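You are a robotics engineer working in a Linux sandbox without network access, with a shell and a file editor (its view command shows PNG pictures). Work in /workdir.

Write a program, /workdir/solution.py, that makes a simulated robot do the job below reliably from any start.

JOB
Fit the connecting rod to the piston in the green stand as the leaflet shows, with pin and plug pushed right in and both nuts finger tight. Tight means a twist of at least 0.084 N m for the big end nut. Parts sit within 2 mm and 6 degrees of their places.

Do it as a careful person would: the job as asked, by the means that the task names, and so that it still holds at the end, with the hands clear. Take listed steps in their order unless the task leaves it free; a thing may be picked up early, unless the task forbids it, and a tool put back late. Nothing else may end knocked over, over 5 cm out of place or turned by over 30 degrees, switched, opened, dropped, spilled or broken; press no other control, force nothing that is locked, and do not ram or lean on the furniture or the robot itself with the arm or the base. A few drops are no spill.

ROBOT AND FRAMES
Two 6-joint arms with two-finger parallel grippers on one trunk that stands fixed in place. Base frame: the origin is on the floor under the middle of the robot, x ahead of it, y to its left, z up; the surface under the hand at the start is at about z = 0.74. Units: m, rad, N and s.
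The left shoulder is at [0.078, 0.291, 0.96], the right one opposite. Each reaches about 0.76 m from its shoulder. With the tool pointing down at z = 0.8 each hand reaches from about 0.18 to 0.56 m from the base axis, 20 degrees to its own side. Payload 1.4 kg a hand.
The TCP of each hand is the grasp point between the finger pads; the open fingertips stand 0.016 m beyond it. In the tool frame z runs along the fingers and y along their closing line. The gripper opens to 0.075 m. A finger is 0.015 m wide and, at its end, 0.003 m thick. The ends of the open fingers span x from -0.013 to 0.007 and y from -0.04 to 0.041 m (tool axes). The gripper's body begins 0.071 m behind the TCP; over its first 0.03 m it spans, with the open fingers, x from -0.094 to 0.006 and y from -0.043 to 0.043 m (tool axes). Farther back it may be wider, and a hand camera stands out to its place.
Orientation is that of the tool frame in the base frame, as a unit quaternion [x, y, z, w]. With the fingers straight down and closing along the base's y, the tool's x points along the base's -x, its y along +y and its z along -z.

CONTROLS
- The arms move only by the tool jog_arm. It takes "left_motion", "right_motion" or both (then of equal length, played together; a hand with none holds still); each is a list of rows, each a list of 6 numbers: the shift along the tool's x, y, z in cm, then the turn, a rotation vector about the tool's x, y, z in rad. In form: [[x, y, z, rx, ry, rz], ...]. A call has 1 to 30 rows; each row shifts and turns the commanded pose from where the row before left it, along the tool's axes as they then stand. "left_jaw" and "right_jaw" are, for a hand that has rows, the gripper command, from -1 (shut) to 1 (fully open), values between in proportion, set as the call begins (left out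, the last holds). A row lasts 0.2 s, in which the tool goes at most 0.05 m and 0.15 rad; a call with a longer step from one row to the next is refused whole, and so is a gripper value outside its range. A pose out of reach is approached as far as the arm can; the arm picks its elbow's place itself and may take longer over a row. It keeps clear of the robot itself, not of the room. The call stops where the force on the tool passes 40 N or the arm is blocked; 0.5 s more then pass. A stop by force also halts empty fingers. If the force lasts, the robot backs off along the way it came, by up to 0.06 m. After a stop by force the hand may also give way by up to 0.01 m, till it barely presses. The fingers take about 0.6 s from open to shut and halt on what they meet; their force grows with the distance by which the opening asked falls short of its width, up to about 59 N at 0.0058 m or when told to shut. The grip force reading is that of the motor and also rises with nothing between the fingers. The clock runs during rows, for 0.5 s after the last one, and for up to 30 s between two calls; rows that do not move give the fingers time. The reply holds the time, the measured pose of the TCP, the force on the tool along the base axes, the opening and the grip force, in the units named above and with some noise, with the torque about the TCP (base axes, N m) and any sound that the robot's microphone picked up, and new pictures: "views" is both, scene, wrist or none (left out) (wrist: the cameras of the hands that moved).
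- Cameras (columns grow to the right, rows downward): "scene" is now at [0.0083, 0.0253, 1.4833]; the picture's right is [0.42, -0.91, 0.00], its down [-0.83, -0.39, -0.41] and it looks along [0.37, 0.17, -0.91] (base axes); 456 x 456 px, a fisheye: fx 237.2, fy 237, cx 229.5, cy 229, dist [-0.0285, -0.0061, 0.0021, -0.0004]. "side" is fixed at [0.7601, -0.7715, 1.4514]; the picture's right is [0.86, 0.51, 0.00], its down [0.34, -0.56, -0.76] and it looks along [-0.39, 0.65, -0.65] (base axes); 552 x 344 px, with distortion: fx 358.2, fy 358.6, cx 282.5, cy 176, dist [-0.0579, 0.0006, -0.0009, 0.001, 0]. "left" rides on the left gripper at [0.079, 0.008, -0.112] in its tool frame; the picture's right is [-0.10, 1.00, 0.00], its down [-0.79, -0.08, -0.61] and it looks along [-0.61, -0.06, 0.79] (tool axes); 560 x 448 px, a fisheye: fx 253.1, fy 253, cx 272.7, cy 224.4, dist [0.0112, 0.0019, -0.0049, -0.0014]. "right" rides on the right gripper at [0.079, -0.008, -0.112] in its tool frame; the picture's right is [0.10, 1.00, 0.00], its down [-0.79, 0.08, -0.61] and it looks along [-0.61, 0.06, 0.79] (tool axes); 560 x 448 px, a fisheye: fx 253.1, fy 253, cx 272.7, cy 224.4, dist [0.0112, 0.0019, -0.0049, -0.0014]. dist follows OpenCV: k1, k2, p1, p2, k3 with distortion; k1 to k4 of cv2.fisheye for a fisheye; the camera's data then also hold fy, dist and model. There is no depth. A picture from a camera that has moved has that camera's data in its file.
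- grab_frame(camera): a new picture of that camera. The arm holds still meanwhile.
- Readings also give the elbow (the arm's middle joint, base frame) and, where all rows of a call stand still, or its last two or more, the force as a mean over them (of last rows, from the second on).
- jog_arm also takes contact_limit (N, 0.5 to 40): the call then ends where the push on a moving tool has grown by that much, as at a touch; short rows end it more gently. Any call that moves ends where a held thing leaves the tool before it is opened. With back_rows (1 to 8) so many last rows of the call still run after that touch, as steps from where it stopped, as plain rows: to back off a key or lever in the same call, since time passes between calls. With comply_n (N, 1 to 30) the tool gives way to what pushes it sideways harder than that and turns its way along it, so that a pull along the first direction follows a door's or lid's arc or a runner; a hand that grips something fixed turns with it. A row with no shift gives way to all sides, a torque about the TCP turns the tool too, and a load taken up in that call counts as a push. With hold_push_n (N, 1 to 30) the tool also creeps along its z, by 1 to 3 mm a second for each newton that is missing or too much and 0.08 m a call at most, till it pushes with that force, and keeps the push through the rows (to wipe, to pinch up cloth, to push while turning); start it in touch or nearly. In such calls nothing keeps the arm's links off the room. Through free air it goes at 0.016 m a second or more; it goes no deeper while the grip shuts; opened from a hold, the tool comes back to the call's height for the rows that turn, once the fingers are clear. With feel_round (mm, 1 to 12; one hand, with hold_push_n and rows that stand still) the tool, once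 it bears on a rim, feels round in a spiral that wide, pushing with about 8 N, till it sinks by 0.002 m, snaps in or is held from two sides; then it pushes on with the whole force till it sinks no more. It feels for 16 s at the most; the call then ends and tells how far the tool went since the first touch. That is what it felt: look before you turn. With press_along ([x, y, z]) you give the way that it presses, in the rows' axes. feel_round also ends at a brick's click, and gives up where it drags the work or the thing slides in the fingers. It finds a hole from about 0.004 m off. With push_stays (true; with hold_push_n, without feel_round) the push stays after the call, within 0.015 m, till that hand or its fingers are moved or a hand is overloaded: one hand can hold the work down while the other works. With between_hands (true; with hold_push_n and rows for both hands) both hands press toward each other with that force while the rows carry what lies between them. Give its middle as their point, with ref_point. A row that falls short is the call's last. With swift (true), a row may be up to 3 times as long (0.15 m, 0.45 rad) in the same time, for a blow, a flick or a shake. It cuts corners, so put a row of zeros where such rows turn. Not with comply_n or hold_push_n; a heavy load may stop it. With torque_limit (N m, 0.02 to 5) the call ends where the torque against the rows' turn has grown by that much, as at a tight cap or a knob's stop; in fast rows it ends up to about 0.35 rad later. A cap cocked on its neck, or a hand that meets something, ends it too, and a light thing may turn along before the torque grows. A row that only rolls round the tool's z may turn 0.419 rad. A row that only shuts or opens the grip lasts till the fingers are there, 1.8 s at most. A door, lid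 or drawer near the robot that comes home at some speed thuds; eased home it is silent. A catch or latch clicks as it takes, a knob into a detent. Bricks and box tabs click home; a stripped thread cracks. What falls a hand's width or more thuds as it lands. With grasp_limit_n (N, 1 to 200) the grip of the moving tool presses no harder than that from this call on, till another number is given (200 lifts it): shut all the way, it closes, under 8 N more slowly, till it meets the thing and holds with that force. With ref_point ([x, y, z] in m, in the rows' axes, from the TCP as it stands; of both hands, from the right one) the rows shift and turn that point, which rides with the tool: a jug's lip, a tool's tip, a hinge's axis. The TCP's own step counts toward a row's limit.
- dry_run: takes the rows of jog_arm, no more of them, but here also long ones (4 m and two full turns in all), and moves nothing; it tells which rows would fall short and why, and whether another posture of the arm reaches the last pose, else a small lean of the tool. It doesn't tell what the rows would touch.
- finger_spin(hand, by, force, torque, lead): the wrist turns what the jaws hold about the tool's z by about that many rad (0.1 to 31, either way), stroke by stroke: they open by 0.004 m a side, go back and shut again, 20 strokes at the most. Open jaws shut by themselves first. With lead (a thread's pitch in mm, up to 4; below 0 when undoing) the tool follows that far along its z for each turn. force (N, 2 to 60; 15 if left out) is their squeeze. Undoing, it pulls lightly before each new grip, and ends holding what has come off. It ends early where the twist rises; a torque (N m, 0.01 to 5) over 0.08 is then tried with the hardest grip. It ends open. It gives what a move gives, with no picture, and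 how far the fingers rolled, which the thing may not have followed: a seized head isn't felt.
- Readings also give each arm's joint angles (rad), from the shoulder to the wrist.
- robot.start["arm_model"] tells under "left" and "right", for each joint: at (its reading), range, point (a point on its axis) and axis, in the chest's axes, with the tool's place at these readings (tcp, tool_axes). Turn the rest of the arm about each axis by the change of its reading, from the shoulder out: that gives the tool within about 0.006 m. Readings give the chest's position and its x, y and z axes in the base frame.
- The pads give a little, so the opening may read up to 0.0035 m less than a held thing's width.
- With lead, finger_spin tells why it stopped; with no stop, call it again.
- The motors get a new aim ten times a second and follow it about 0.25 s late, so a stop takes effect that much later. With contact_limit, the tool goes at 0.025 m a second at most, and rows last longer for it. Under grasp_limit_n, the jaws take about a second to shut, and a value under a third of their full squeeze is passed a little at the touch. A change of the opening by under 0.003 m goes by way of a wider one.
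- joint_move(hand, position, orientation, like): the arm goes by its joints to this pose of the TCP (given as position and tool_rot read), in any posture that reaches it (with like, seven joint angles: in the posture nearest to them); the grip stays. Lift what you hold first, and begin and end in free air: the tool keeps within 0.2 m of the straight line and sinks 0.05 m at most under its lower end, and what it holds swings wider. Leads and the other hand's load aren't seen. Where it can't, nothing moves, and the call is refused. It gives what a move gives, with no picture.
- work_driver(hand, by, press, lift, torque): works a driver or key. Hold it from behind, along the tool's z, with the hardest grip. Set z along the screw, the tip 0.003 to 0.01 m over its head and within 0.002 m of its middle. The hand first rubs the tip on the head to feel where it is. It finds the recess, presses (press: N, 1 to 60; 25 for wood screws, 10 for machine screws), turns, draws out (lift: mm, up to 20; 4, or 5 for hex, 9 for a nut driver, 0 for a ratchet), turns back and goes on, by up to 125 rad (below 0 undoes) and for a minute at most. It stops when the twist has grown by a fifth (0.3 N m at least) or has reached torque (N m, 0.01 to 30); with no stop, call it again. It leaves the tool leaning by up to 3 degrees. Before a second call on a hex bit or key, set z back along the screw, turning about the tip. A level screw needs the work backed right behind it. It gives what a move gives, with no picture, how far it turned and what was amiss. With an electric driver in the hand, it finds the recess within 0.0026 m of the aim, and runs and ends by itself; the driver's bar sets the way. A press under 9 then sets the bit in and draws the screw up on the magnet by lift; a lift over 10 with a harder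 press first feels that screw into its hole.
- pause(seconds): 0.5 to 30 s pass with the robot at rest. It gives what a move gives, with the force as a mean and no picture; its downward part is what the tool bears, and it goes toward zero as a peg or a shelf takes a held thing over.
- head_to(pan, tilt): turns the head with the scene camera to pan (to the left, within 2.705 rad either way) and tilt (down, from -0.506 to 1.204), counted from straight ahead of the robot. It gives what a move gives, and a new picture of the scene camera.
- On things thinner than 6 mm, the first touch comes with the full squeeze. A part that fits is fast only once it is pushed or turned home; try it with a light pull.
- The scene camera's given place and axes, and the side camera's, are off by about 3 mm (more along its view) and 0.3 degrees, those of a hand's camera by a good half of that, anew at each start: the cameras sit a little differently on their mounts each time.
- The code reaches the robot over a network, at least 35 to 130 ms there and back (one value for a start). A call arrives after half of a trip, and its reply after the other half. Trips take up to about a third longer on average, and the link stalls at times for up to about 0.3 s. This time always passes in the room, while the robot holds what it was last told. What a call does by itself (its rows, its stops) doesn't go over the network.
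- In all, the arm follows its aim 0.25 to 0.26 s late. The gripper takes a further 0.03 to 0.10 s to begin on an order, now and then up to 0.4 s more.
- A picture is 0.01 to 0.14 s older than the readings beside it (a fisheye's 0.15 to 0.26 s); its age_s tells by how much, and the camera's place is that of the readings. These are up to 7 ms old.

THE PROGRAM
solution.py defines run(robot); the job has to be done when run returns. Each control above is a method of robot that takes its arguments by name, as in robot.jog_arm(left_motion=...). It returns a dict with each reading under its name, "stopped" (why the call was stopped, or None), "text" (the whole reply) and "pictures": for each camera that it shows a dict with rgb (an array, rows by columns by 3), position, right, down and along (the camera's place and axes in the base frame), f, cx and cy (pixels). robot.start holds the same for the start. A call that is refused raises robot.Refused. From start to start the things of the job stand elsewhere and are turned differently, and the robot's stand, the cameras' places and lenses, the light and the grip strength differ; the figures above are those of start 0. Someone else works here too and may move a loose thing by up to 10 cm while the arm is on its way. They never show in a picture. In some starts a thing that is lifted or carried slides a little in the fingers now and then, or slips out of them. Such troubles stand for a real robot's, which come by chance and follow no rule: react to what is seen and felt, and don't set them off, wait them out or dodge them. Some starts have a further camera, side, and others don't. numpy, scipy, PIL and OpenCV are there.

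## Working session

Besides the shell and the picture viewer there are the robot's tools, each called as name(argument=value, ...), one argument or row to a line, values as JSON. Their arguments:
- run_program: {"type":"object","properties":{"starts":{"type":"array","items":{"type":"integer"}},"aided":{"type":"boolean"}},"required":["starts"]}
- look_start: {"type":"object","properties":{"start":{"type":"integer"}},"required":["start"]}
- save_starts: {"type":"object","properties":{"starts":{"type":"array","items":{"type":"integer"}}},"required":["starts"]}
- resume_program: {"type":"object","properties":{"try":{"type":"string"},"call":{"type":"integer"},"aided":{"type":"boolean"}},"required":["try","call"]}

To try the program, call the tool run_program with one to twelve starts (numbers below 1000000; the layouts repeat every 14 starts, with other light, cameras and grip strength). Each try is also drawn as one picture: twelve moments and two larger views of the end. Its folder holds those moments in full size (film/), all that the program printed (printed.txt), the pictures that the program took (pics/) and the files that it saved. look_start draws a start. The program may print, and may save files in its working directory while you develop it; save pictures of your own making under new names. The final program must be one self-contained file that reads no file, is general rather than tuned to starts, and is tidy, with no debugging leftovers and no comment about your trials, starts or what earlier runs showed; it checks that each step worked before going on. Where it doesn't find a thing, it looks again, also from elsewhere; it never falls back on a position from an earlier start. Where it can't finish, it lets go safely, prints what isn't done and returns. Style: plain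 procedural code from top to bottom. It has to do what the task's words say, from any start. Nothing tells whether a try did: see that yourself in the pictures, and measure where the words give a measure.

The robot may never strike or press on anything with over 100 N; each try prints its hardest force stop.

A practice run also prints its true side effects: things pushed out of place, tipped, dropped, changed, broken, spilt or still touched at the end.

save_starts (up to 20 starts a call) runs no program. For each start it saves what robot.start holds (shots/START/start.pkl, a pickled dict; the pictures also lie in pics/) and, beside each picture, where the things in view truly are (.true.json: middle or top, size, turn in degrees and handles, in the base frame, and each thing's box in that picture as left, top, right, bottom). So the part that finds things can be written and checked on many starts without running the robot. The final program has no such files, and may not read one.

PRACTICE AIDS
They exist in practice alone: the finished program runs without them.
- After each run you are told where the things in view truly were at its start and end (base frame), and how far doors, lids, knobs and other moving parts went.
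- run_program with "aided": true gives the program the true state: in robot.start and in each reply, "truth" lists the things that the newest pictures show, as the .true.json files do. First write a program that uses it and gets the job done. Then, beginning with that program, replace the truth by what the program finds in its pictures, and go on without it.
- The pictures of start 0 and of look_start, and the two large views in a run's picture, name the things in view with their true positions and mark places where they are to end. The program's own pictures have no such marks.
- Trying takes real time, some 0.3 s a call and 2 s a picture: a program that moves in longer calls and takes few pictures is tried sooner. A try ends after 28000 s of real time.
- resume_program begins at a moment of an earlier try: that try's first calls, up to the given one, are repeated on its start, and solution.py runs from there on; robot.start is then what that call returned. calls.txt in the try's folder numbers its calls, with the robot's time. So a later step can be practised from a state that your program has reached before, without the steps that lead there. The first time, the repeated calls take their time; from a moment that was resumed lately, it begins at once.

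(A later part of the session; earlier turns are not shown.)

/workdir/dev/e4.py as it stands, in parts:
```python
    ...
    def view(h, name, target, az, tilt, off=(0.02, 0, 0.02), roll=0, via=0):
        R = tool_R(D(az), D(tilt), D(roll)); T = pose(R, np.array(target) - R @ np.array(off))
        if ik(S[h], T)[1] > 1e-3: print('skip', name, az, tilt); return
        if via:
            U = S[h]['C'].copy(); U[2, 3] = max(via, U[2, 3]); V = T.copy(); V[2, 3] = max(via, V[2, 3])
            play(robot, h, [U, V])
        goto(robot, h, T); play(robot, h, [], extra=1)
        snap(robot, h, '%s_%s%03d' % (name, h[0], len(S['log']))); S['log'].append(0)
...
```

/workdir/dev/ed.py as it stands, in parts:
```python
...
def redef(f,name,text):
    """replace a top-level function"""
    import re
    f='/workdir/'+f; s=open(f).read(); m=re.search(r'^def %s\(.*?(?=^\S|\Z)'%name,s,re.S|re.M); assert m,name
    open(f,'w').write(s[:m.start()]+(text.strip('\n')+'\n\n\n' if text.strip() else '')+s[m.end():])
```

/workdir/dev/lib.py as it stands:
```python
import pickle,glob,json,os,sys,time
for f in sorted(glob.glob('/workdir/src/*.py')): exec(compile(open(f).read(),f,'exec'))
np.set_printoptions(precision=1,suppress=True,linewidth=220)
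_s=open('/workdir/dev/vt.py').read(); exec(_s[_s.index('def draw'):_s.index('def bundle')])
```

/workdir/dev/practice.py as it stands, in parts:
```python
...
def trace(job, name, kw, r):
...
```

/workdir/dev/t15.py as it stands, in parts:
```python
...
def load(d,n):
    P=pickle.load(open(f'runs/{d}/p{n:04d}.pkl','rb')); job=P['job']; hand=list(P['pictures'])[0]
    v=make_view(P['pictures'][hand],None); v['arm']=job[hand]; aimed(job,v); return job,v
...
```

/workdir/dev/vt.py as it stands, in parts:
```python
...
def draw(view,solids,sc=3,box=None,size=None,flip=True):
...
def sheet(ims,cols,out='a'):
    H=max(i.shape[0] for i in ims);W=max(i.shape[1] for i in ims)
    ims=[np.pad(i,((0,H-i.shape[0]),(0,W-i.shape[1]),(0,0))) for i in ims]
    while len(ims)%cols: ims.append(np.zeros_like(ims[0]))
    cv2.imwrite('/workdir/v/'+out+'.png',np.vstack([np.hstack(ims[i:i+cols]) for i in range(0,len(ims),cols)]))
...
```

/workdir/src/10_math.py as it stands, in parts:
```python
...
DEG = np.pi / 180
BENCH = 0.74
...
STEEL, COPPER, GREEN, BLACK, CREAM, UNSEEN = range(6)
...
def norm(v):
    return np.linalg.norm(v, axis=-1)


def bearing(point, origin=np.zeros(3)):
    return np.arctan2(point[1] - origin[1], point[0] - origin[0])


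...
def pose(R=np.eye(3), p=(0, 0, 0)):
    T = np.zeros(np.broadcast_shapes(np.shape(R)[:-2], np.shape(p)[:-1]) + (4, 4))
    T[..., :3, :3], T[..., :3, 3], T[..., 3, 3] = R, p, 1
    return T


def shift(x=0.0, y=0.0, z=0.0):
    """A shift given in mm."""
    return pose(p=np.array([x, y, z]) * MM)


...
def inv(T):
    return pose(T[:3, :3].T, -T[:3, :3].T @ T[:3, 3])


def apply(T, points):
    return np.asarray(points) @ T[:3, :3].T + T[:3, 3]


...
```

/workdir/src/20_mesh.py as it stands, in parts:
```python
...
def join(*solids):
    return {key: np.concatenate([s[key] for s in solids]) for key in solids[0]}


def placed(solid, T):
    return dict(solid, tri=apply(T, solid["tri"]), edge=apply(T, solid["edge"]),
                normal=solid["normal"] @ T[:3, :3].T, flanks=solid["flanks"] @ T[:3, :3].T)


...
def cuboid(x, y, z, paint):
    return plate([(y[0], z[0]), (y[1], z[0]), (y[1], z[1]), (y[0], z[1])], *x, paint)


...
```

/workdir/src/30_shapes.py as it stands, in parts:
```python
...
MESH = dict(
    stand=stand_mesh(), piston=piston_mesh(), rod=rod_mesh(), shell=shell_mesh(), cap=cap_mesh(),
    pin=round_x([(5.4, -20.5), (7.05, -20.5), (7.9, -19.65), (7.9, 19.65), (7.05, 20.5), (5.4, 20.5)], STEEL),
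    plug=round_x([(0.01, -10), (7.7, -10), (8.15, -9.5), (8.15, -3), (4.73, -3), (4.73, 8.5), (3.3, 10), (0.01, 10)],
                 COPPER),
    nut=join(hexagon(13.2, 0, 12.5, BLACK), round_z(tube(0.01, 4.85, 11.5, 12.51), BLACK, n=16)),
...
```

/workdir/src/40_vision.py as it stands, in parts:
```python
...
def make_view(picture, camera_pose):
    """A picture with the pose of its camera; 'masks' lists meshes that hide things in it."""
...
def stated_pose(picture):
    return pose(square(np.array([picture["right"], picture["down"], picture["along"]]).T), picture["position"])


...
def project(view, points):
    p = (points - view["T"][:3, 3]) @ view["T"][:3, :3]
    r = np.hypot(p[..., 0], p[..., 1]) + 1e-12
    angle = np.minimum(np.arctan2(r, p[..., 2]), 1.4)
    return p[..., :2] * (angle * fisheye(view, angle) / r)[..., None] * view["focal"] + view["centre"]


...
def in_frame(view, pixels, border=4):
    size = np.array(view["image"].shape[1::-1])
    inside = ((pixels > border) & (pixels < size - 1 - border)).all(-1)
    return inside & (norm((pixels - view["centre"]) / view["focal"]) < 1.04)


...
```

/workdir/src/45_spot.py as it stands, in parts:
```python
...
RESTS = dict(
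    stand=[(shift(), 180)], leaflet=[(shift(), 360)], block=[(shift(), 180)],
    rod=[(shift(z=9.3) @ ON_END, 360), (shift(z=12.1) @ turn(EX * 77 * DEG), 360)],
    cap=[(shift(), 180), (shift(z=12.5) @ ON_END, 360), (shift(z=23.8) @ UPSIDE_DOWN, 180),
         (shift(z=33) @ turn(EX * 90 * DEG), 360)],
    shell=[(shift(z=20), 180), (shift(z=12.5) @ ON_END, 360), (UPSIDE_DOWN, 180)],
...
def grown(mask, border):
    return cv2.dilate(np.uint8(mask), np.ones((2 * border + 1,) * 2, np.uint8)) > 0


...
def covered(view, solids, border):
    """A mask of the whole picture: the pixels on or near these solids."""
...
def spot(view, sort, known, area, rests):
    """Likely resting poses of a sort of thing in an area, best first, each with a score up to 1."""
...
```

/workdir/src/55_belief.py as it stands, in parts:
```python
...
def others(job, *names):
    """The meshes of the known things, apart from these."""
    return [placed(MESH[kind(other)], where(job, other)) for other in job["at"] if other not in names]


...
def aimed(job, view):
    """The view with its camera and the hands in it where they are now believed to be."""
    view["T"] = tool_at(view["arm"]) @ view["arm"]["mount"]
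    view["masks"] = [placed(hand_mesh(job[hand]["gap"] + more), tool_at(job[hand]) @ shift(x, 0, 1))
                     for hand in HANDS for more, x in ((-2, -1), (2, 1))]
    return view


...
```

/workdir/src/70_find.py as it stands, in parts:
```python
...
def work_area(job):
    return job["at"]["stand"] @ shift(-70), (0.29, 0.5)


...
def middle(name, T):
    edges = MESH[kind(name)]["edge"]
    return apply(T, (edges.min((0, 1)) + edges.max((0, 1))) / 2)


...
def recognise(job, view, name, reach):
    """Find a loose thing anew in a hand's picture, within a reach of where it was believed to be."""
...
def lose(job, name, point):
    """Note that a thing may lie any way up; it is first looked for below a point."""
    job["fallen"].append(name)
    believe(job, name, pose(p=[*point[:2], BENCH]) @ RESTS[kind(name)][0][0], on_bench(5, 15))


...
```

```bash
cd /workdir && awk '$1>=600 && $1<=690' runs/045_start159/trace.txt | cut -c1-170; python3 dev/pv.py 045_start159 616 648 661 687 names=stand,cap,nut_2 zoom=all size=560x448 cols=2
```

```text
601 j2 r tip -0.6 -22.1 186.3 | dq -2 2 3 9 -0 -0 | e 1 26 -5 9 0 0 | g 28.2 0 | F -4 -0 -0
602 j25 r tip 4.9 -28.0 186.3 | dq 457 -44 91 -100 2021 1971 | e 15 -3 6 72 -23 -2 | g 12.2 28 | F 7 2 0
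603 j2 r tip 3.9 -28.5 186.0 | dq -1 -3 4 1 -1 1 | e 0 1 -6 -1 1 -1 | g 12.2 27 | F 1 -1 -2
604 j21 r tip 1.2 -23.4 187.7 | dq -461 48 -99 97 -2022 -1975 | e 3 -3 -6 5 1 -4 | g 28.2 0 | F -2 0 -0
605 j26 r tip 3.6 -27.6 186.0 | dq 461 -47 96 -94 2018 1975 | e 15 -1 6 67 -18 -3 | g 12.2 28 | F 4 1 0
606 j2 r tip 3.5 -28.5 186.3 | dq -1 -2 2 -0 1 -1 | e 1 0 -5 0 -0 1 | g 12.2 28 | F 2 3 0
607 j22 r tip 1.5 -20.9 198.3 | dq -456 24 -88 78 -2013 -1968 | e 1 15 0 5 -3 -4 | g 28.2 0 | F -5 0 -1
608 j2 r tip -0.6 -21.0 185.4 | dq 1 24 -1 8 -0 -1 | e -0 23 -1 9 0 0 | g 28.2 0 | F -1 -0 -0
609 j25 r tip 4.4 -28.4 185.1 | dq 455 -40 82 -83 2015 1976 | e 16 -6 11 64 -21 -8 | g 12.2 28 | F 5 -1 -1
610 j2 r tip 4.0 -28.8 185.5 | dq -1 -2 2 0 -1 -1 | e 1 1 -5 -0 1 1 | g 12.2 28 | F 1 0 -0
611 j21 r tip -0.1 -20.5 182.8 | dq -453 21 -30 27 -2010 -1967 | e 0 4 -8 17 -7 -11 | g 28.2 0 | F -2 1 0
612 j2 r tip -0.0 -20.4 188.3 | dq 0 -8 -5 6 0 -1 | e -0 -34 2 10 19 1 | g 28.2 0 | F 3 2 -0
613 j26 r tip 4.9 -28.8 187.1 | dq 453 -13 32 -35 2015 1968 | e 16 -3 11 66 -25 -8 | g 12.2 29 | F 4 -3 -0
614 j2 r tip 4.1 -28.2 187.0 | dq 0 -1 2 1 -1 1 | e -0 -0 -5 -0 1 -1 | g 12.2 29 | F -1 -1 0
615 j21 r tip -2.5 -21.3 183.5 | dq -454 19 -26 40 -2017 -1974 | e 0 5 -15 14 -5 -7 | g 28.2 0 | F -4 -0 -1
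617 j26 r tip 5.0 -27.7 186.6 | dq 453 -14 20 -36 2014 1968 | e 16 -6 16 64 -21 -4 | g 12.2 26 | F 6 2 0
618 j2 r tip 4.7 -28.8 186.6 | dq -2 -3 5 -1 -1 -1 | e 1 1 -7 1 1 1 | g 12.2 26 | F 1 -0 -0
619 j21 r tip 0.4 -20.1 186.6 | dq -452 34 -69 67 -2011 -1971 | e -1 -5 10 1 -7 -4 | g 28.2 0 | F 1 0 0
620 j8 r tip -1.1 -20.2 183.4 | dq 0 15 -21 27 -4 -18 | e 12 -3 6 83 -39 30 | g 12.5 28 | F 0 2 -0
621 j5 r tip -0.1 -19.8 183.8 | dq 30 -244 485 -558 178 386 | e 10 -1 7 78 -53 33 | g 12.5 28 | F 3 -1 -0
622 j6 r tip 1.4 -20.3 183.7 | dq 49 -120 243 -303 241 267 | e 11 -2 5 82 -54 27 | g 12.5 28 | F 2 0 -0
623 j6 r tip 2.6 -20.9 183.6 | dq 67 -65 128 -151 280 196 | e 10 -5 7 80 -50 21 | g 12.5 27 | F 5 0 0
624 j6 r tip 3.7 -22.0 183.7 | dq 77 -22 42 -47 295 165 | e 12 -7 10 75 -37 16 | g 12.5 28 | F 6 1 -0
625 j6 r tip 4.4 -23.5 183.4 | dq 78 20 -41 49 301 171 | e 13 -8 16 62 -28 5 | g 12.5 27 | F 7 2 -0
626 j6 r tip 4.7 -24.9 183.8 | dq 68 59 -115 132 278 183 | e 15 -7 13 62 -14 4 | g 12.5 28 | F 8 1 -0
627 j6 r tip 4.4 -26.1 183.8 | dq 51 109 -220 271 243 252 | e 17 -5 10 63 -4 -1 | g 12.5 28 | F 7 0 0
628 j5 r tip 4.3 -27.6 183.4 | dq 32 219 -434 511 191 374 | e 17 -8 12 63 -13 -7 | g 12.5 28 | F 8 3 -0
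629 j2 r tip 3.4 -27.3 183.0 | dq 2 -2 4 -0 0 1 | e -1 -0 -6 1 -0 -1 | g 12.5 28 | F -0 -2 -2
630 j22 r tip -1.4 -20.4 186.7 | dq -451 12 -34 40 -2003 -1971 | e -1 9 -18 23 -8 -11 | g 28.5 0 | F -1 -1 -0
631 j8 r tip -1.0 -20.4 191.2 | dq -1 19 -56 56 -4 -22 | e 13 11 5 82 -39 28 | g 12.2 28 | F 4 -0 2
632 j5 r tip -0.5 -20.2 190.6 | dq 28 -244 490 -564 173 389 | e 12 12 1 82 -48 29 | g 12.2 27 | F 1 -1 -0
633 j6 r tip 0.7 -20.6 190.9 | dq 49 -122 245 -305 240 268 | e 12 13 -3 89 -48 21 | g 12.2 27 | F 3 -1 -0
634 j6 r tip 2.3 -21.0 191.0 | dq 67 -63 122 -144 279 194 | e 13 9 5 80 -43 18 | g 12.2 27 | F 3 -1 1
635 j6 r tip 3.1 -22.0 190.9 | dq 81 -24 45 -50 307 167 | e 11 9 4 78 -41 12 | g 12.2 27 | F 5 0 1
636 j6 r tip 4.0 -23.5 190.7 | dq 80 21 -40 45 305 160 | e 10 6 10 68 -35 11 | g 12.2 27 | F 4 -0 1
637 j6 r tip 4.3 -25.3 190.5 | dq 68 62 -120 139 282 188 | e 12 4 12 62 -24 6 | g 12.2 27 | F 5 -1 0
638 j6 r tip 4.3 -26.6 190.4 | dq 52 113 -223 271 250 253 | e 13 3 12 63 -22 -1 | g 12.2 27 | F 6 0 -1
639 j5 r tip 3.8 -27.6 189.9 | dq 31 213 -422 503 186 375 | e 13 5 3 71 -27 -8 | g 12.2 27 | F 5 -0 -0
640 j2 r tip 2.6 -26.6 189.7 | dq 3 -1 1 1 -0 0 | e -1 -1 -4 -1 0 -0 | g 12.2 27 | F 0 -2 -0
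641 j22 r tip -3.5 -21.0 186.5 | dq -457 22 -35 51 -2021 -1972 | e -2 15 -29 23 -5 -12 | g 28.2 0 | F -4 -1 -1
642 j8 r tip -0.8 -21.0 194.4 | dq -4 17 -57 44 -13 -17 | e 16 17 -1 88 -26 24 | g 11.8 30 | F 4 -0 1
643 j5 r tip -0.4 -20.0 194.2 | dq 32 -245 486 -560 182 384 | e 13 19 -1 86 -45 29 | g 11.8 28 | F 3 -2 1
644 j6 r tip -15.5 -12.0 189.1 | dq 65 -124 244 -253 215 280 | e 0 22 -4 42 -20 11 | g 0.0 7 | F -0 0 0
645 j0 r tip -16.0 -10.8 188.3 | dq 3 2 0 -2 -1 3 | e -1 -2 1 4 1 -3 | g 0.0 8 | F -1 -1 0
646 j2 r tip -16.2 -10.8 188.4 | dq 1 -0 -0 2 0 -0 | e -1 -1 -2 -2 -0 0 | g 0.0 7 | F -1 0 -1
647 j10 r tip -25.3 -17.2 190.6 | dq -93 368 -710 881 -452 -626 | e -3 10 -14 -74 59 -37 | g 27.5 0 | F -7 -2 2
649 j2 r tip -25.5 -17.4 191.0 | dq -7 7 1 -4 -30 2 | e -16 34 -4 -60 29 -2 | g 27.8 0 | F -5 -1 2
650 j2 r tip -25.6 -17.3 191.8 | dq -8 9 1 -8 -36 5 | e -19 37 -3 -60 34 -5 | g 27.8 0 | F -5 1 2
651 j2 r tip -25.7 -17.7 192.6 | dq -11 13 3 -14 -53 9 | e -20 38 -5 -58 49 -8 | g 27.8 0 | F -6 1 3
652 j2 r tip -25.5 -18.1 193.3 | dq -10 11 6 -21 -50 12 | e -24 44 -8 -55 47 -11 | g 27.5 0 | F -4 1 3
653 j2 r tip -25.2 -17.8 193.7 | dq -1 3 -2 -8 -5 24 | e -25 -4 -1 -69 69 -22 | g 27.5 0 | F -0 2 3
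654 j2 r tip -25.1 -18.0 193.9 | dq -1 -0 2 -7 -1 19 | e -26 -1 -4 -70 69 -17 | g 27.5 0 | F -0 0 4
655 j2 r tip -25.3 -18.0 193.8 | dq -1 -0 1 -1 2 7 | e -26 -1 -3 -76 71 -6 | g 27.5 0 | F -4 2 1
656 j2 r tip -25.4 -18.1 193.7 | dq -1 0 0 0 0 4 | e -26 -2 -3 -77 74 -3 | g 27.5 0 | F -5 3 1
657 j2 r tip -25.4 -18.1 193.9 | dq -1 0 -0 -0 -1 2 | e -26 -2 -2 -77 74 -2 | g 27.5 0 | F -5 3 1
658 j8 r tip -30.5 -9.3 185.8 | dq 62 -29 -38 102 208 -106 | e -7 4 7 -7 -5 6 | g 0.0 12 | F 0 0 1
659 j2 r tip -30.8 -8.8 185.5 | dq 1 0 1 -1 -1 1 | e -0 -2 -3 1 1 -1 | g 0.0 12 | F 0 -0 -0
660 j5 r tip -27.7 -10.5 185.6 | dq -3 2 -2 -7 -1 -2 | e -21 -3 -4 -86 30 -13 | g 27.5 0 | F -3 1 1
662 j2 r tip -27.4 -9.9 186.7 | dq -4 0 4 -9 -13 13 | e -27 -2 -6 -56 56 -12 | g 27.5 0 | F -0 2 3
663 j2 r tip -27.3 -10.4 186.5 | dq -1 -1 3 -2 0 1 | e -32 -1 -5 -66 52 -1 | g 27.5 0 | F -6 3 -1
664 j2 r tip -27.4 -10.4 186.8 | dq -1 1 -2 0 -0 7 | e -36 -2 -1 -72 56 -7 | g 27.5 0 | F -4 2 0
665 j2 r tip -27.0 -10.1 186.8 | dq -2 1 3 -9 -6 15 | e -39 -2 -5 -67 64 -14 | g 27.5 0 | F -1 2 2
666 j2 r tip -27.2 -11.0 187.2 | dq -4 -1 3 -2 -4 9 | e -42 -0 -6 -76 62 -8 | g 27.5 0 | F -5 3 1
667 j2 r tip -26.8 -11.3 187.7 | dq -1 1 -2 -2 -2 9 | e -42 -2 -1 -76 63 -8 | g 27.5 0 | F -2 3 1
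668 j2 r tip -26.8 -11.1 187.9 | dq -1 0 0 -3 -0 12 | e -42 -2 -3 -75 63 -11 | g 27.5 0 | F -2 3 0
669 j2 r tip -26.6 -11.2 187.9 | dq -1 0 1 -4 -1 10 | e -41 -2 -3 -74 65 -10 | g 27.5 0 | F -2 3 2
670 j2 r tip -26.8 -11.3 188.1 | dq -1 -1 1 -2 0 12 | e -41 -1 -3 -75 64 -11 | g 27.5 0 | F -2 4 1
671 j7 r tip -24.3 -17.9 184.2 | dq -6 -2 -4 32 29 -83 | e 5 3 2 2 -7 2 | g 0.0 2 | F -4 -0 -1
672 j2 r tip -25.2 -18.5 184.3 | dq -1 1 -3 9 -1 -2 | e 0 -3 1 -9 1 2 | g 0.0 2 | F -1 0 0
673 j5 r tip -25.8 -18.4 184.6 | dq 0 0 -2 4 -2 -0 | e -7 -3 -5 -97 30 -16 | g 27.5 0 | F -6 -2 1
675 j2 r tip -26.3 -17.4 184.9 | dq -0 1 -3 3 -1 4 | e -18 -3 1 -67 41 -3 | g 27.5 0 | F -3 2 1
676 j2 r tip -26.4 -17.5 184.9 | dq -0 -1 2 -2 -1 5 | e -21 -1 -4 -66 46 -5 | g 27.8 0 | F -2 2 1
677 j2 r tip -26.5 -17.4 185.0 | dq -0 0 -0 0 -1 -1 | e -26 -2 -2 -72 50 1 | g 27.5 0 | F -4 2 -0
678 j2 r tip -26.2 -17.2 185.2 | dq -1 1 2 -7 -5 14 | e -29 -2 -4 -69 55 -13 | g 27.5 0 | F 0 2 2
679 j2 r tip -26.2 -17.5 185.2 | dq -2 0 0 0 -1 -1 | e -33 -2 -3 -78 53 1 | g 27.5 0 | F -1 3 1
680 j2 r tip -26.2 -17.5 185.3 | dq -1 -1 1 -0 0 0 | e -34 -1 -3 -77 52 -0 | g 27.5 0 | F -0 3 1
681 j2 r tip -26.3 -17.4 185.2 | dq -3 -1 7 -10 -9 11 | e -32 -1 -9 -68 60 -10 | g 27.5 0 | F -5 2 1
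682 j2 r tip -26.4 -17.4 185.3 | dq -4 0 4 -8 -9 11 | e -32 -2 -7 -70 60 -10 | g 27.5 0 | F -6 2 0
683 j2 r tip -26.2 -17.1 185.4 | dq -1 2 -3 -1 0 10 | e -34 -3 1 -76 52 -9 | g 27.5 0 | F -2 2 1
684 j7 r tip -19.0 -18.0 184.1 | dq 3 -1 -8 -8 33 -53 | e 7 -0 6 21 -11 3 | g 0.0 14 | F 3 0 0
685 j2 r tip -20.9 -18.4 182.8 | dq 2 -1 5 5 0 0 | e -1 -0 -8 -4 -0 -0 | g 0.0 15 | F 1 0 -0
686 j5 r tip -26.2 -18.5 183.4 | dq 3 -1 -1 25 -7 3 | e -7 -3 -10 -94 30 -20 | g 27.5 0 | F -7 -2 -1
688 j11 r tip 3.7 -21.2 216.1 | dq 174 -487 825 -1047 875 905 | e -1 -1 -1 3 3 5 | g 28.2 0 | F -1 -1 -0
689 j28 r tip -329.1 -545.7 240.2 | dq -1408 -418 13 1243 164 31 | e -1 3 8 5 -9 -3 | g 28.2 0 | F 1 -0 1
690 j29 l tip -87.9 -0.6 75.9 | dq -1592 792 -426 -485 -1 460 | e 3 -2 -16 21 2 -1 | g 74.9 0 | F -1 0 -0
```

View /workdir/v/a.png

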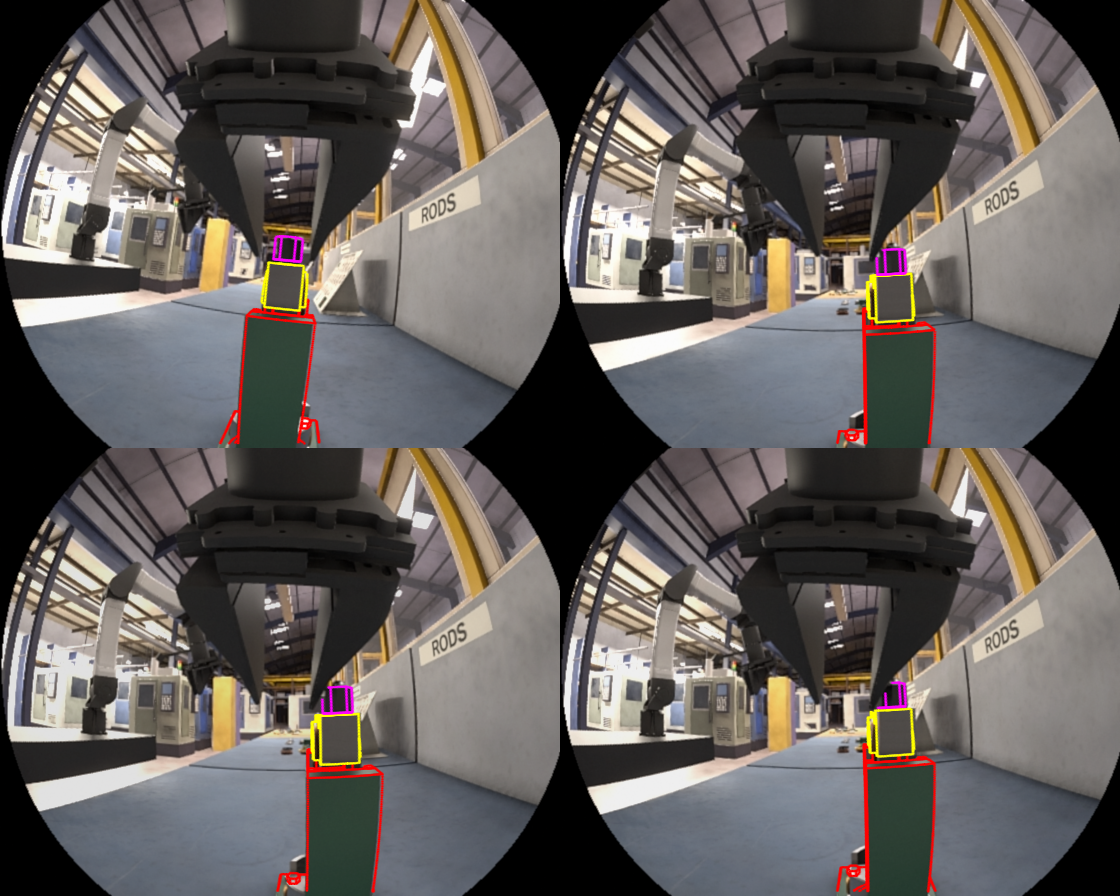

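```bash
cd /workdir && cat dev/lib.py | head -60; cat > dev/t20.py <<'E'
exec(open('/workdir/dev/lib.py').read())
log=print
P=pickle.load(open('runs/045_start160/p0709.pkl','rb')); job=P['job']
pic=P['pictures']['scene']; v=make_view(pic,stated_pose(pic))
px=project(v,np.array([0.652,-0.457,0.746])); print(px)
box=[px[0]-60,px[1]-40,px[0]+40,px[1]+40]
a=draw(v,[job['leaflet']],box=box,size=(700,560),flip=False)
b=draw(v,[placed(MESH['nut'],shift(0,0,5000))],box=box,size=(700,560),flip=False)
sheet([a,b],2)
T=job['furniture'][-1][0]; print(T, apply(inv(T),[0.652,-0.457,0.746]), job['at']['stand'][:3,3])
E
python3 dev/t20.py
```

```text
import pickle,glob,json,os,sys,time
for f in sorted(glob.glob('/workdir/src/*.py')): exec(compile(open(f).read(),f,'exec'))
np.set_printoptions(precision=1,suppress=True,linewidth=220)
_s=open('/workdir/dev/vt.py').read(); exec(_s[_s.index('def draw'):_s.index('def bundle')])
[323.  219.8]
[[ 1.  -0.  -0.   0.7]
 [ 0.   1.  -0.  -0.3]
 [ 0.   0.   1.   0.7]
 [ 0.   0.   0.   1. ]] [-0.  -0.1  0. ] [0.6 0.  0.7]
```

View /workdir/v/a.png

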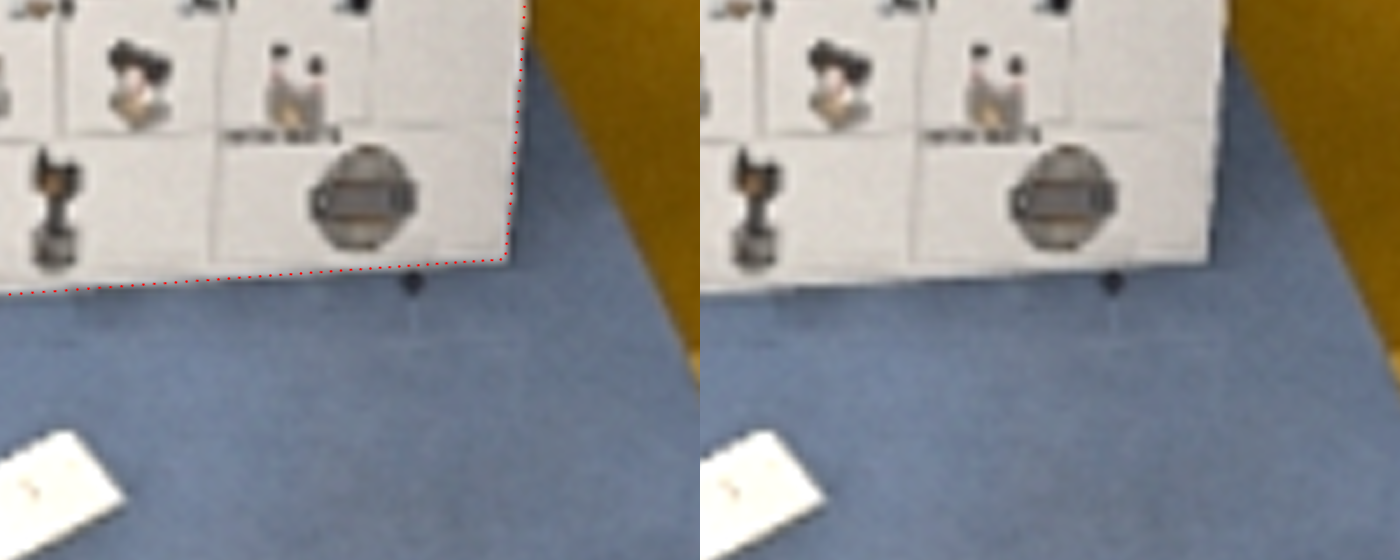

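```bash
cd /workdir && cat > dev/t20.py <<'E'
exec(open('/workdir/dev/lib.py').read())
log=print
ims=[]
for f in sorted(glob.glob('runs/045_start160/p0[347]*.pkl')):
    P=pickle.load(open(f,'rb')); job=P['job']; hand=list(P['pictures'])[0]
    if hand=='scene' or int(f[-8:-4])<330: continue
    v=make_view(P['pictures'][hand],None); v['arm']=job[hand]; aimed(job,v)
    p=apply(job['at']['stand'],[0.082,-0.457,0.006]); px=project(v,p); d=norm(p-v['T'][:3,3])
    if in_frame(v,px) and d<0.36:
        print(f,px,d*1e3, apply(inv(job['furniture'][-1][0]),p)*1e3)
        ims.append(draw(v,[job['leaflet']],box=[px[0]-80,px[1]-60,px[0]+80,px[1]+60],size=(480,360),flip=True))
sheet(ims[:6],3)
E
python3 dev/t20.py
python3 - <<'E'
import glob,numpy as np
for d in sorted(glob.glob('/workdir/runs/04[45]_start*')):
    z=[];prev=99
    for l in open(d+'/trace.txt'):
        w=l.split(); x,y,h=map(float,w[4:7]); i=w.index('g'); g=float(w[i+1])
        if 11<g<15 and prev>25 and 175<h<205 and abs(x)<15: z.append(h-186.3)
        prev=g
    z=np.array(z); print(d[-12:],len(z),'%.1f %.1f  min %.1f max %.1f'%(z.mean(),z.std(),z.min(),z.max()))
E
```

```text
runs/045_start160/p0343.pkl [210.9 200. ] 353.2437680884984 [ -14.7 -135.1    6.4]
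runs/045_start160/p0348.pkl [404.3 219.3] 285.90824318951894 [ -14.7 -135.1    6.4]
runs/045_start160/p0415.pkl [ 94.9 148. ] 278.0096647602157 [ -14.7 -135.1    6.4]
runs/045_start160/p0719.pkl [275.6 203.9] 340.82782727771183 [ -14.7 -135.1    6.4]
runs/045_start160/p0726.pkl [ 94.4 167.2] 275.34567189386183 [ -14.7 -135.1    6.4]
044_start140 38 0.4 1.8  min -4.1 max 3.9
044_start141 38 0.7 1.6  min -3.1 max 3.1
044_start142 38 -0.6 1.8  min -3.7 max 4.1
044_start143 38 0.5 0.9  min -1.3 max 2.8
044_start144 38 0.3 1.5  min -3.7 max 3.5
044_start145 38 -0.1 2.5  min -4.7 max 5.9
044_start146 37 -0.2 2.0  min -3.2 max 6.3
044_start147 56 1.0 1.1  min -1.0 max 3.9
044_start148 38 0.4 1.7  min -3.5 max 4.1
044_start149 38 0.0 1.2  min -3.0 max 2.7
044_start150 76 0.2 1.5  min -4.6 max 2.9
044_start152 38 0.2 2.0  min -4.2 max 3.3
045_start153 38 0.3 1.8  min -2.6 max 3.7
045_start154 38 -0.4 1.6  min -2.8 max 3.3
045_start155 38 0.1 2.0  min -3.9 max 4.2
045_start156 38 -0.4 1.3  min -3.7 max 1.6
045_start157 38 0.5 0.8  min -1.1 max 2.4
045_start158 38 0.0 1.7  min -3.5 max 4.2
045_start159 58 0.0 1.6  min -3.4 max 8.1
045_start160 19 0.7 1.2  min -1.7 max 3.1
045_start161 56 0.8 1.5  min -2.7 max 4.4
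045_start162 38 0.1 1.7  min -4.9 max 2.5
045_start163 38 -0.3 1.4  min -3.4 max 1.9
045_start164 76 1.1 1.4  min -2.1 max 5.0
```

View /workdir/v/a.png

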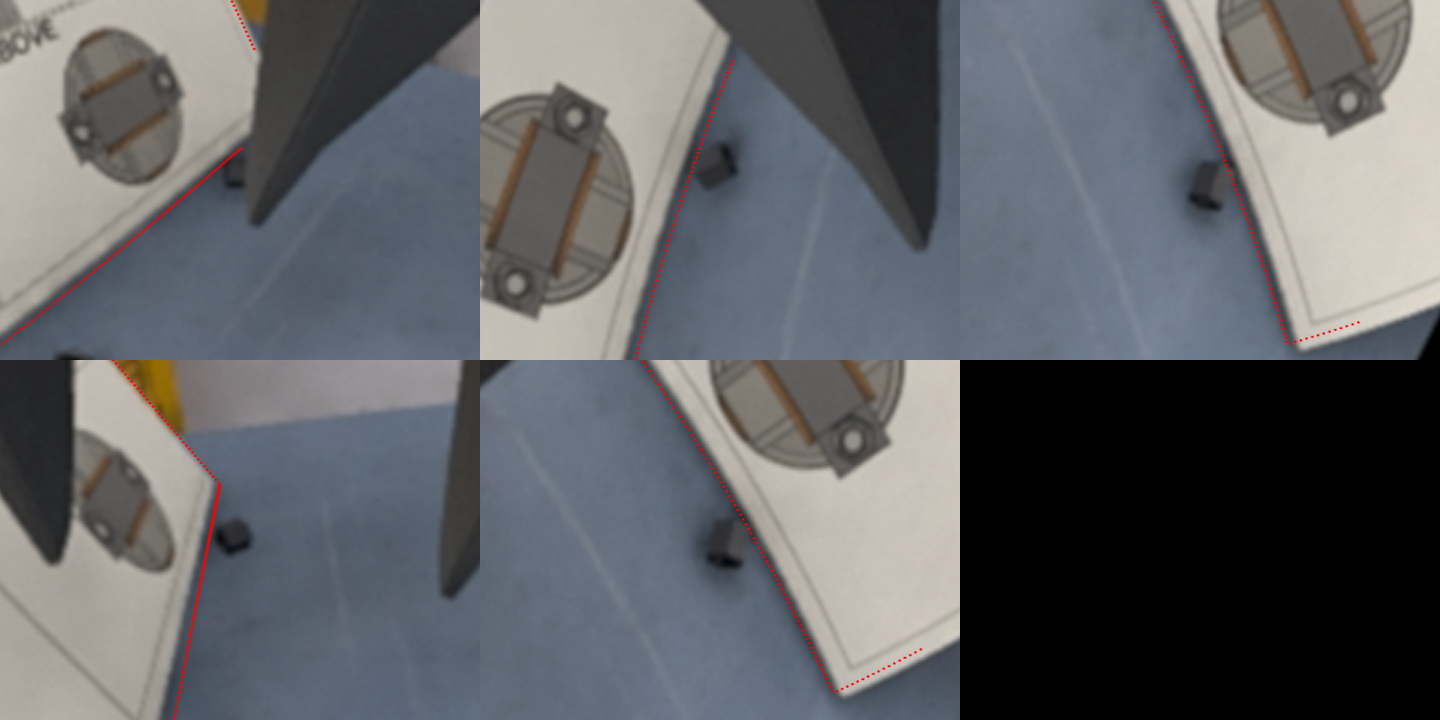

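```bash
cd /workdir && cat > dev/t20.py <<'E'
exec(open('/workdir/dev/lib.py').read())
log=lambda *a:None
def leaf(job,m):
    T=job['furniture'][-1][0]
    job["leaflet"] = placed(join(MESH["leaflet"], cuboid((-m, 200), (-222, 222), (0, 3), UNSEEN)), T)
for m in (12,8,5,2):
  for n in (348,415,719,726,331,709,716):
    P=pickle.load(open('runs/045_start160/p%04d.pkl'%n,'rb')); job=P['job']; hand=list(P['pictures'])[0]; leaf(job,m)
    p=apply(job['at']['stand'],[0.082,-0.457,0.006])
    if hand=='scene':
        pic=P['pictures'][hand]; v=make_view(pic,stated_pose(pic))
        known=[job['leaflet']]+others(job,'nut 1','nut 2')
        print(m,n,[(round(s,2),np.round((middle('nut',T)-p)[:2]*1e3)) for s,T in spot(v,'nut',known,work_area(job),RESTS['nut'])[:3]])
        continue
    v=make_view(P['pictures'][hand],None); v['arm']=job[hand]; aimed(job,v)
    lose(job,'nut 1',p+[-0.05,-0.03,0])
    r=recognise(job,v,'nut 1',0.1); print(m,n,r,(middle('nut',job['at']['nut 1'])-p)*1e3)
E
python3 dev/t20.py
```

```text
12 348 False [-50.  -30.    0.3]
12 415 False [-50.  -30.    0.3]
12 719 True [ 3.  -1.9  0.6]
12 726 False [-50.  -30.    0.3]
12 331 [(0.63, array([-27., 143.]))]
12 709 []
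12 716 []
8 348 False [-50.  -30.    0.3]
8 415 False [-50.  -30.    0.3]
8 719 True [ 3.3 -1.5  0.6]
8 726 False [-50.  -30.    0.3]
8 331 [(0.68, array([-27., 143.])), (0.12, array([-15.,   8.]))]
8 709 [(0.05, array([-17.,   6.]))]
8 716 [(0.08, array([-16.,   8.]))]
5 348 False [-50.  -30.    0.3]
5 415 False [-50.  -30.    0.3]
5 719 True [ 3.1 -1.9  0.6]
5 726 False [-50.  -30.    0.3]
5 331 [(0.7, array([-27., 143.])), (0.65, array([-22., 142.])), (0.12, array([-15.,   8.]))]
5 709 [(0.21, array([-12.,   4.]))]
5 716 [(0.09, array([-10.,   1.]))]
2 348 False [-50.  -30.    0.3]
2 415 False [-50.  -30.    0.3]
2 719 True [ 3.1 -1.9  0.6]
2 726 False [-50.  -30.    0.3]
2 331 [(0.77, array([-27., 143.])), (0.7, array([-22., 142.])), (0.33, array([-9.,  5.]))]
2 709 [(0.22, array([-12.,   4.]))]
2 716 [(0.27, array([-10.,   6.]))]
```

```bash
cd /workdir && cat > dev/t20.py <<'E'
exec(open('/workdir/dev/lib.py').read())
log=print
def leaf(job,m):
    T=job['furniture'][-1][0]
    job["leaflet"] = placed(join(MESH["leaflet"], cuboid((-m, 200), (-222, 222), (0, 3), UNSEEN)), T)
ims=[]
for m in (12,5):
  for n in (348,415,726):
    P=pickle.load(open('runs/045_start160/p%04d.pkl'%n,'rb')); job=P['job']; hand=list(P['pictures'])[0]; leaf(job,m)
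    p=apply(job['at']['stand'],[0.082,-0.457,0.006])
    v=make_view(P['pictures'][hand],None); v['arm']=job[hand]; aimed(job,v)
    lose(job,'nut 1',p+[-0.05,-0.03,0])
    area=(pose(p=[*middle('nut', job["at"]['nut 1'])[:2], BENCH]), (.1, .1)); known=others(job,'nut 1')+[job['leaflet']]
    print([(round(s,2),np.round((middle('nut',T)-p)[:2]*1e3)) for s,T in spot(v,'nut',known,area,RESTS['nut'])[:3]])
    r=recognise(job,v,'nut 1',0.1); print(m,n,r,(middle('nut',job['at']['nut 1'])-p)*1e3)
E
python3 dev/t20.py
```

```text
[]
recognise nut 1 1 0
12 348 False [-50.  -30.    0.3]
[]
recognise nut 1 1 0
12 415 False [-50.  -30.    0.3]
[]
recognise nut 1 1 0
12 726 False [-50.  -30.    0.3]
[]
recognise nut 1 1 0
5 348 False [-50.  -30.    0.3]
[]
recognise nut 1 1 0
5 415 False [-50.  -30.    0.3]
[]
recognise nut 1 1 0
5 726 False [-50.  -30.    0.3]
```

```bash
cd /workdir && cat dev/ed.py; cat dev/regress.py; python3 - <<'E'
exec(open('dev/ed.py').read())
redef('45_spot','covered','''def covered(view, solids, border):
    """A mask of the whole picture: the pixels on or near these solids, whose long sides the lens bends."""
    mask, share = np.zeros(view["image"].shape[:2], np.uint8), np.arange(12)[:, None] / 12
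    for solid in solids:
        ahead = ((solid["tri"] - view["T"][:3, 3]) @ view["T"][:3, 2] > 0.02).any(1)
        corners = solid["tri"][ahead, :, None]
        for outline in project(view, corners + share * (np.roll(corners, -1, 1) - corners)):
            cv2.fillPoly(mask, [np.int32(outline.reshape(-1, 2) * 16)], 1, shift=4)
    return grown(mask, border)
''')
E
grep -n -A12 "^def covered" src/45_spot.py; time python3 dev/t20.py
```

```text
def sub(f,a,b):
    f='/workdir/'+f; s=open(f).read(); assert s.count(a)==1,(f,a,s.count(a)); open(f,'w').write(s.replace(a,b))
def redef(f,name,text):
    """replace a top-level function"""
    import re
    f='/workdir/'+f; s=open(f).read(); m=re.search(r'^def %s\(.*?(?=^\S|\Z)'%name,s,re.S|re.M); assert m,name
    open(f,'w').write(s[:m.start()]+(text.strip('\n')+'\n\n\n' if text.strip() else '')+s[m.end():])
exec(open('/workdir/dev/lib.py').read())
import re
S=[0]
def log(*a):
    if a[0]=='recognise': S[0]=a[-1]
for d in sys.argv[1:]:
    out=[]
    for l in open(f'runs/{d}/log.txt'):
        m=re.match(r'\[(\d+) .*\] recognise (\D+(?: \d)??) \d+ ([\d.]+)$',l.strip()) or re.match(r'\[(\d+) .*\] recognise (nut \d) \d+ ([\d.]+)$',l.strip())
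        if not m: continue
        n,name,old=int(m[1]),m[2],float(m[3]); P=pickle.load(open(f'runs/{d}/p{n:04d}.pkl','rb')); job=P['job']; job.setdefault('fallen',[])
        if name in job['fallen'] and n%int(os.environ.get("K",3)): continue
        hand=[h for h in P['pictures']][0]; v=make_view(P['pictures'][hand],None); v['arm']=job[hand]; aimed(job,v)
        t0=time.time(); r=recognise(job,v,name,.16 if name in job['fallen']+['rod','block'] else .07); T=job['at'][name]
        word = dict(rod='conn', pin='gud').get(name, name.split()[0]); tr=[t for t in P['truth'] or [] if word in t['name']]
        e=min([norm(middle(name,T)-t['centre'])*1e3 for t in tr],default=-1)
        out.append('%d %s%s %.2f>%.2f%s'%(n,name,'*'*(name in job['fallen']),old,S[0],(' e%.0f'%e if e>25 else '') if r else ' NO'))
    print(d,' | '.join(out))
35:def covered(view, solids, border):
36-    """A mask of the whole picture: the pixels on or near these solids."""
37-    mask = np.zeros(view["image"].shape[:2], np.uint8)
38-    for solid in solids:
39-        ahead = ((solid["tri"] - view["T"][:3, 3]) @ view["T"][:3, 2] > 0.02).all(1)
40-        for triangle in project(view, solid["tri"][ahead]):
41-            cv2.fillConvexPoly(mask, np.int32(triangle * 16), 1, shift=4)
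42-    return grown(mask, border)
43-
44-
45-def paint_maps(view, sort, known, area):
46-    """How much each pixel looks like a sort of thing and like bare ground, within an area and apart from known solids.
47-
[]
recognise nut 1 1 0
12 348 False [-50.  -30.    0.3]
[]
recognise nut 1 1 0
12 415 False [-50.  -30.    0.3]
[]
recognise nut 1 1 0
12 726 False [-50.  -30.    0.3]
[]
recognise nut 1 1 0
5 348 False [-50.  -30.    0.3]
[]
recognise nut 1 1 0
5 415 False [-50.  -30.    0.3]
[]
recognise nut 1 1 0
5 726 False [-50.  -30.    0.3]Traceback (most recent call last):
  File "<stdin>", line 2, in <module>
  File "<string>", line 6, in redef
FileNotFoundError: [Errno 2] No such file or directory: '/workdir/45_spot'

real	0m1.700s
user	0m1.694s
sys	0m0.204s
```

```bash
cd /workdir && python3 - <<'E'
exec(open('dev/ed.py').read())
redef('src/45_spot.py','covered','''def covered(view, solids, border):
    """A mask of the whole picture: the pixels on or near these solids, whose long sides the lens bends."""
    mask, share = np.zeros(view["image"].shape[:2], np.uint8), np.arange(12)[:, None] / 12
    for solid in solids:
        ahead = ((solid["tri"] - view["T"][:3, 3]) @ view["T"][:3, 2] > 0.02).any(1)
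        corners = solid["tri"][ahead][:, :, None]
        for outline in project(view, corners + share * (np.roll(corners, -1, 1) - corners)):
            cv2.fillPoly(mask, [np.int32(outline.reshape(-1, 2) * 16)], 1, shift=4)
    return grown(mask, border)
''')
E
time python3 dev/t20.py
```

```text
[(0.05, array([-10.,  -2.]))]
recognise nut 1 1 0
12 348 False [-50.  -30.    0.3]
[(0.1, array([-12.,  -2.]))]
recognise nut 1 1 0
12 415 False [-50.  -30.    0.3]
[(0.18, array([-12.,  -1.])), (0.18, array([-11.,  -3.])), (0.16, array([-8., -0.]))]
recognise nut 1 1 0
12 726 False [-50.  -30.    0.3]
[(0.28, array([-4., -6.])), (0.24, array([-5., -2.])), (0.22, array([ 0., -9.]))]
recognise nut 1 1 0.7822437
5 348 True [ 3.5 -4.5  0.6]
[(0.33, array([-4., -4.])), (0.3, array([-2., -3.])), (0.29, array([-6., -6.]))]
recognise nut 1 1 0.8419187
5 415 True [ 3.2 -4.1  0.6]
[(0.4, array([-6., -2.])), (0.38, array([-2., -4.])), (0.36, array([-2., -1.]))]
recognise nut 1 1 0.8102041
5 726 True [ 1.7 -3.1  0.6]
real	0m7.387s
user	0m7.289s
sys	0m0.264s
```

```bash
cd /workdir && cat > dev/t21.py <<'E'
exec(open('/workdir/dev/lib.py').read())
log=lambda *a:None
def leaf(job,m):
    T=job['furniture'][-1][0]
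    job["leaflet"] = placed(join(MESH["leaflet"], cuboid((-m, 200), (-222, 222), (0, 3), UNSEEN)), T)
for d in sorted(glob.glob('runs/04[45]_start*')):
    fs=[]
    for f in sorted(glob.glob(d+'/p00[01]*.pkl')):
        P=pickle.load(open(f,'rb'))
        if 'scene' in P['pictures']: fs.append(P)
        else: break
    job=P['job']; pic=fs[-1]['pictures']['scene']; v=make_view(pic,stated_pose(pic))
    L=inv(job['at']['stand'])@job['furniture'][-1][0]
    out=[]
    for m in (12,3):
        leaf(job,m); known=[job['leaflet']]+others(job,'nut 1','nut 2')
        out.append([round(s,2) for s,T in spot(v,'nut',known,work_area(job),RESTS['nut'][:1])[:5]])
    print(d[-12:],L[:2,3]*1e3,'%.0f'%(bearing(L[:3,0])/DEG),*out)
E
python3 dev/t21.py
```

```text
044_start140 [ 133.9 -239.2] -3 [0.7, 0.63, 0.06, 0.03, 0.02] [0.69, 0.61, 0.06, 0.03, 0.02]
044_start141 [  91.  -300.6] -3 [0.65, 0.44, 0.02, 0.01] [0.65, 0.44, 0.02, 0.01]
044_start142 [ 124.8 -240. ] -0 [0.63, 0.53, 0.1, 0.09, 0.06] [0.63, 0.52, 0.1, 0.09, 0.06]
044_start143 [ 133.6 -325.5] 3 [0.68, 0.56, 0.44, 0.42, 0.39] [0.68, 0.64, 0.44, 0.42, 0.39]
044_start144 [ 142.7 -318. ] 5 [0.77, 0.5, 0.35, 0.29, 0.17] [0.77, 0.55, 0.35, 0.29, 0.17]
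044_start145 [  76.2 -327. ] -12 [0.65, 0.57, 0.02, 0.02] [0.65, 0.57, 0.02, 0.02]
044_start146 [  95.  -324.2] 1 [0.53, 0.51, 0.06, 0.05] [0.64, 0.52, 0.06, 0.05]
044_start147 [ 122.4 -257.3] 3 [0.63, 0.54, 0.08] [0.63, 0.54, 0.08]
044_start148 [  94.  -194.6] -8 [0.67, 0.52, 0.08, 0.08, 0.06] [0.67, 0.52, 0.09, 0.09, 0.07]
044_start149 [  93.6 -267.5] 0 [0.53, 0.47, 0.09, 0.09, 0.03] [0.53, 0.47, 0.09, 0.09, 0.03]
044_start150 [  98.7 -360.2] 14 [0.62, 0.53, 0.02, 0.02, 0.01] [0.62, 0.56, 0.02, 0.02, 0.01]
044_start152 [ 108.2 -317.8] 5 [0.56, 0.49, 0.04] [0.56, 0.48, 0.04]
045_start153 [  98.4 -238.7] -1 [0.71, 0.52, 0.12, 0.06, 0.04] [0.71, 0.52, 0.11, 0.1, 0.06]
045_start154 [ 134.8 -237.7] -3 [0.61, 0.55, 0.1, 0.04, 0.02] [0.6, 0.54, 0.1, 0.04, 0.02]
045_start155 [  89.9 -300.1] -4 [0.48, 0.38, 0.07, 0.06] [0.48, 0.38, 0.07, 0.06]
045_start156 [ 123.4 -239.9] 1 [0.63, 0.56, 0.15, 0.07, 0.07] [0.63, 0.56, 0.15, 0.15, 0.07]
045_start157 [ 130.6 -323.6] 3 [0.45, 0.43, 0.4, 0.39, 0.38] [0.45, 0.45, 0.43, 0.4, 0.38]
045_start158 [ 141.8 -316.6] 4 [0.65, 0.54, 0.32, 0.17, 0.16] [0.65, 0.62, 0.32, 0.17, 0.16]
045_start159 [  77.2 -327.9] -12 [0.6, 0.53, 0.12, 0.1, 0.09] [0.6, 0.52, 0.12, 0.1, 0.09]
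045_start160 [  92.1 -321.5] 2 [0.58, 0.47, 0.02, 0.02, 0.02] [0.63, 0.57, 0.02, 0.02, 0.02]
045_start161 [ 121.3 -259.6] 1 [0.55, 0.48, 0.04, 0.04] [0.55, 0.47, 0.04, 0.04]
045_start162 [  93.5 -193.2] -8 [0.6, 0.58, 0.06, 0.06, 0.04] [0.6, 0.58, 0.06, 0.06, 0.04]
045_start163 [  95.6 -264.7] 3 [0.62, 0.59, 0.08, 0.02] [0.62, 0.59, 0.08, 0.02]
045_start164 [ 106.8 -361.5] 13 [0.64, 0.45, 0.02, 0.01, 0.01] [0.64, 0.45, 0.02, 0.01, 0.01]
```

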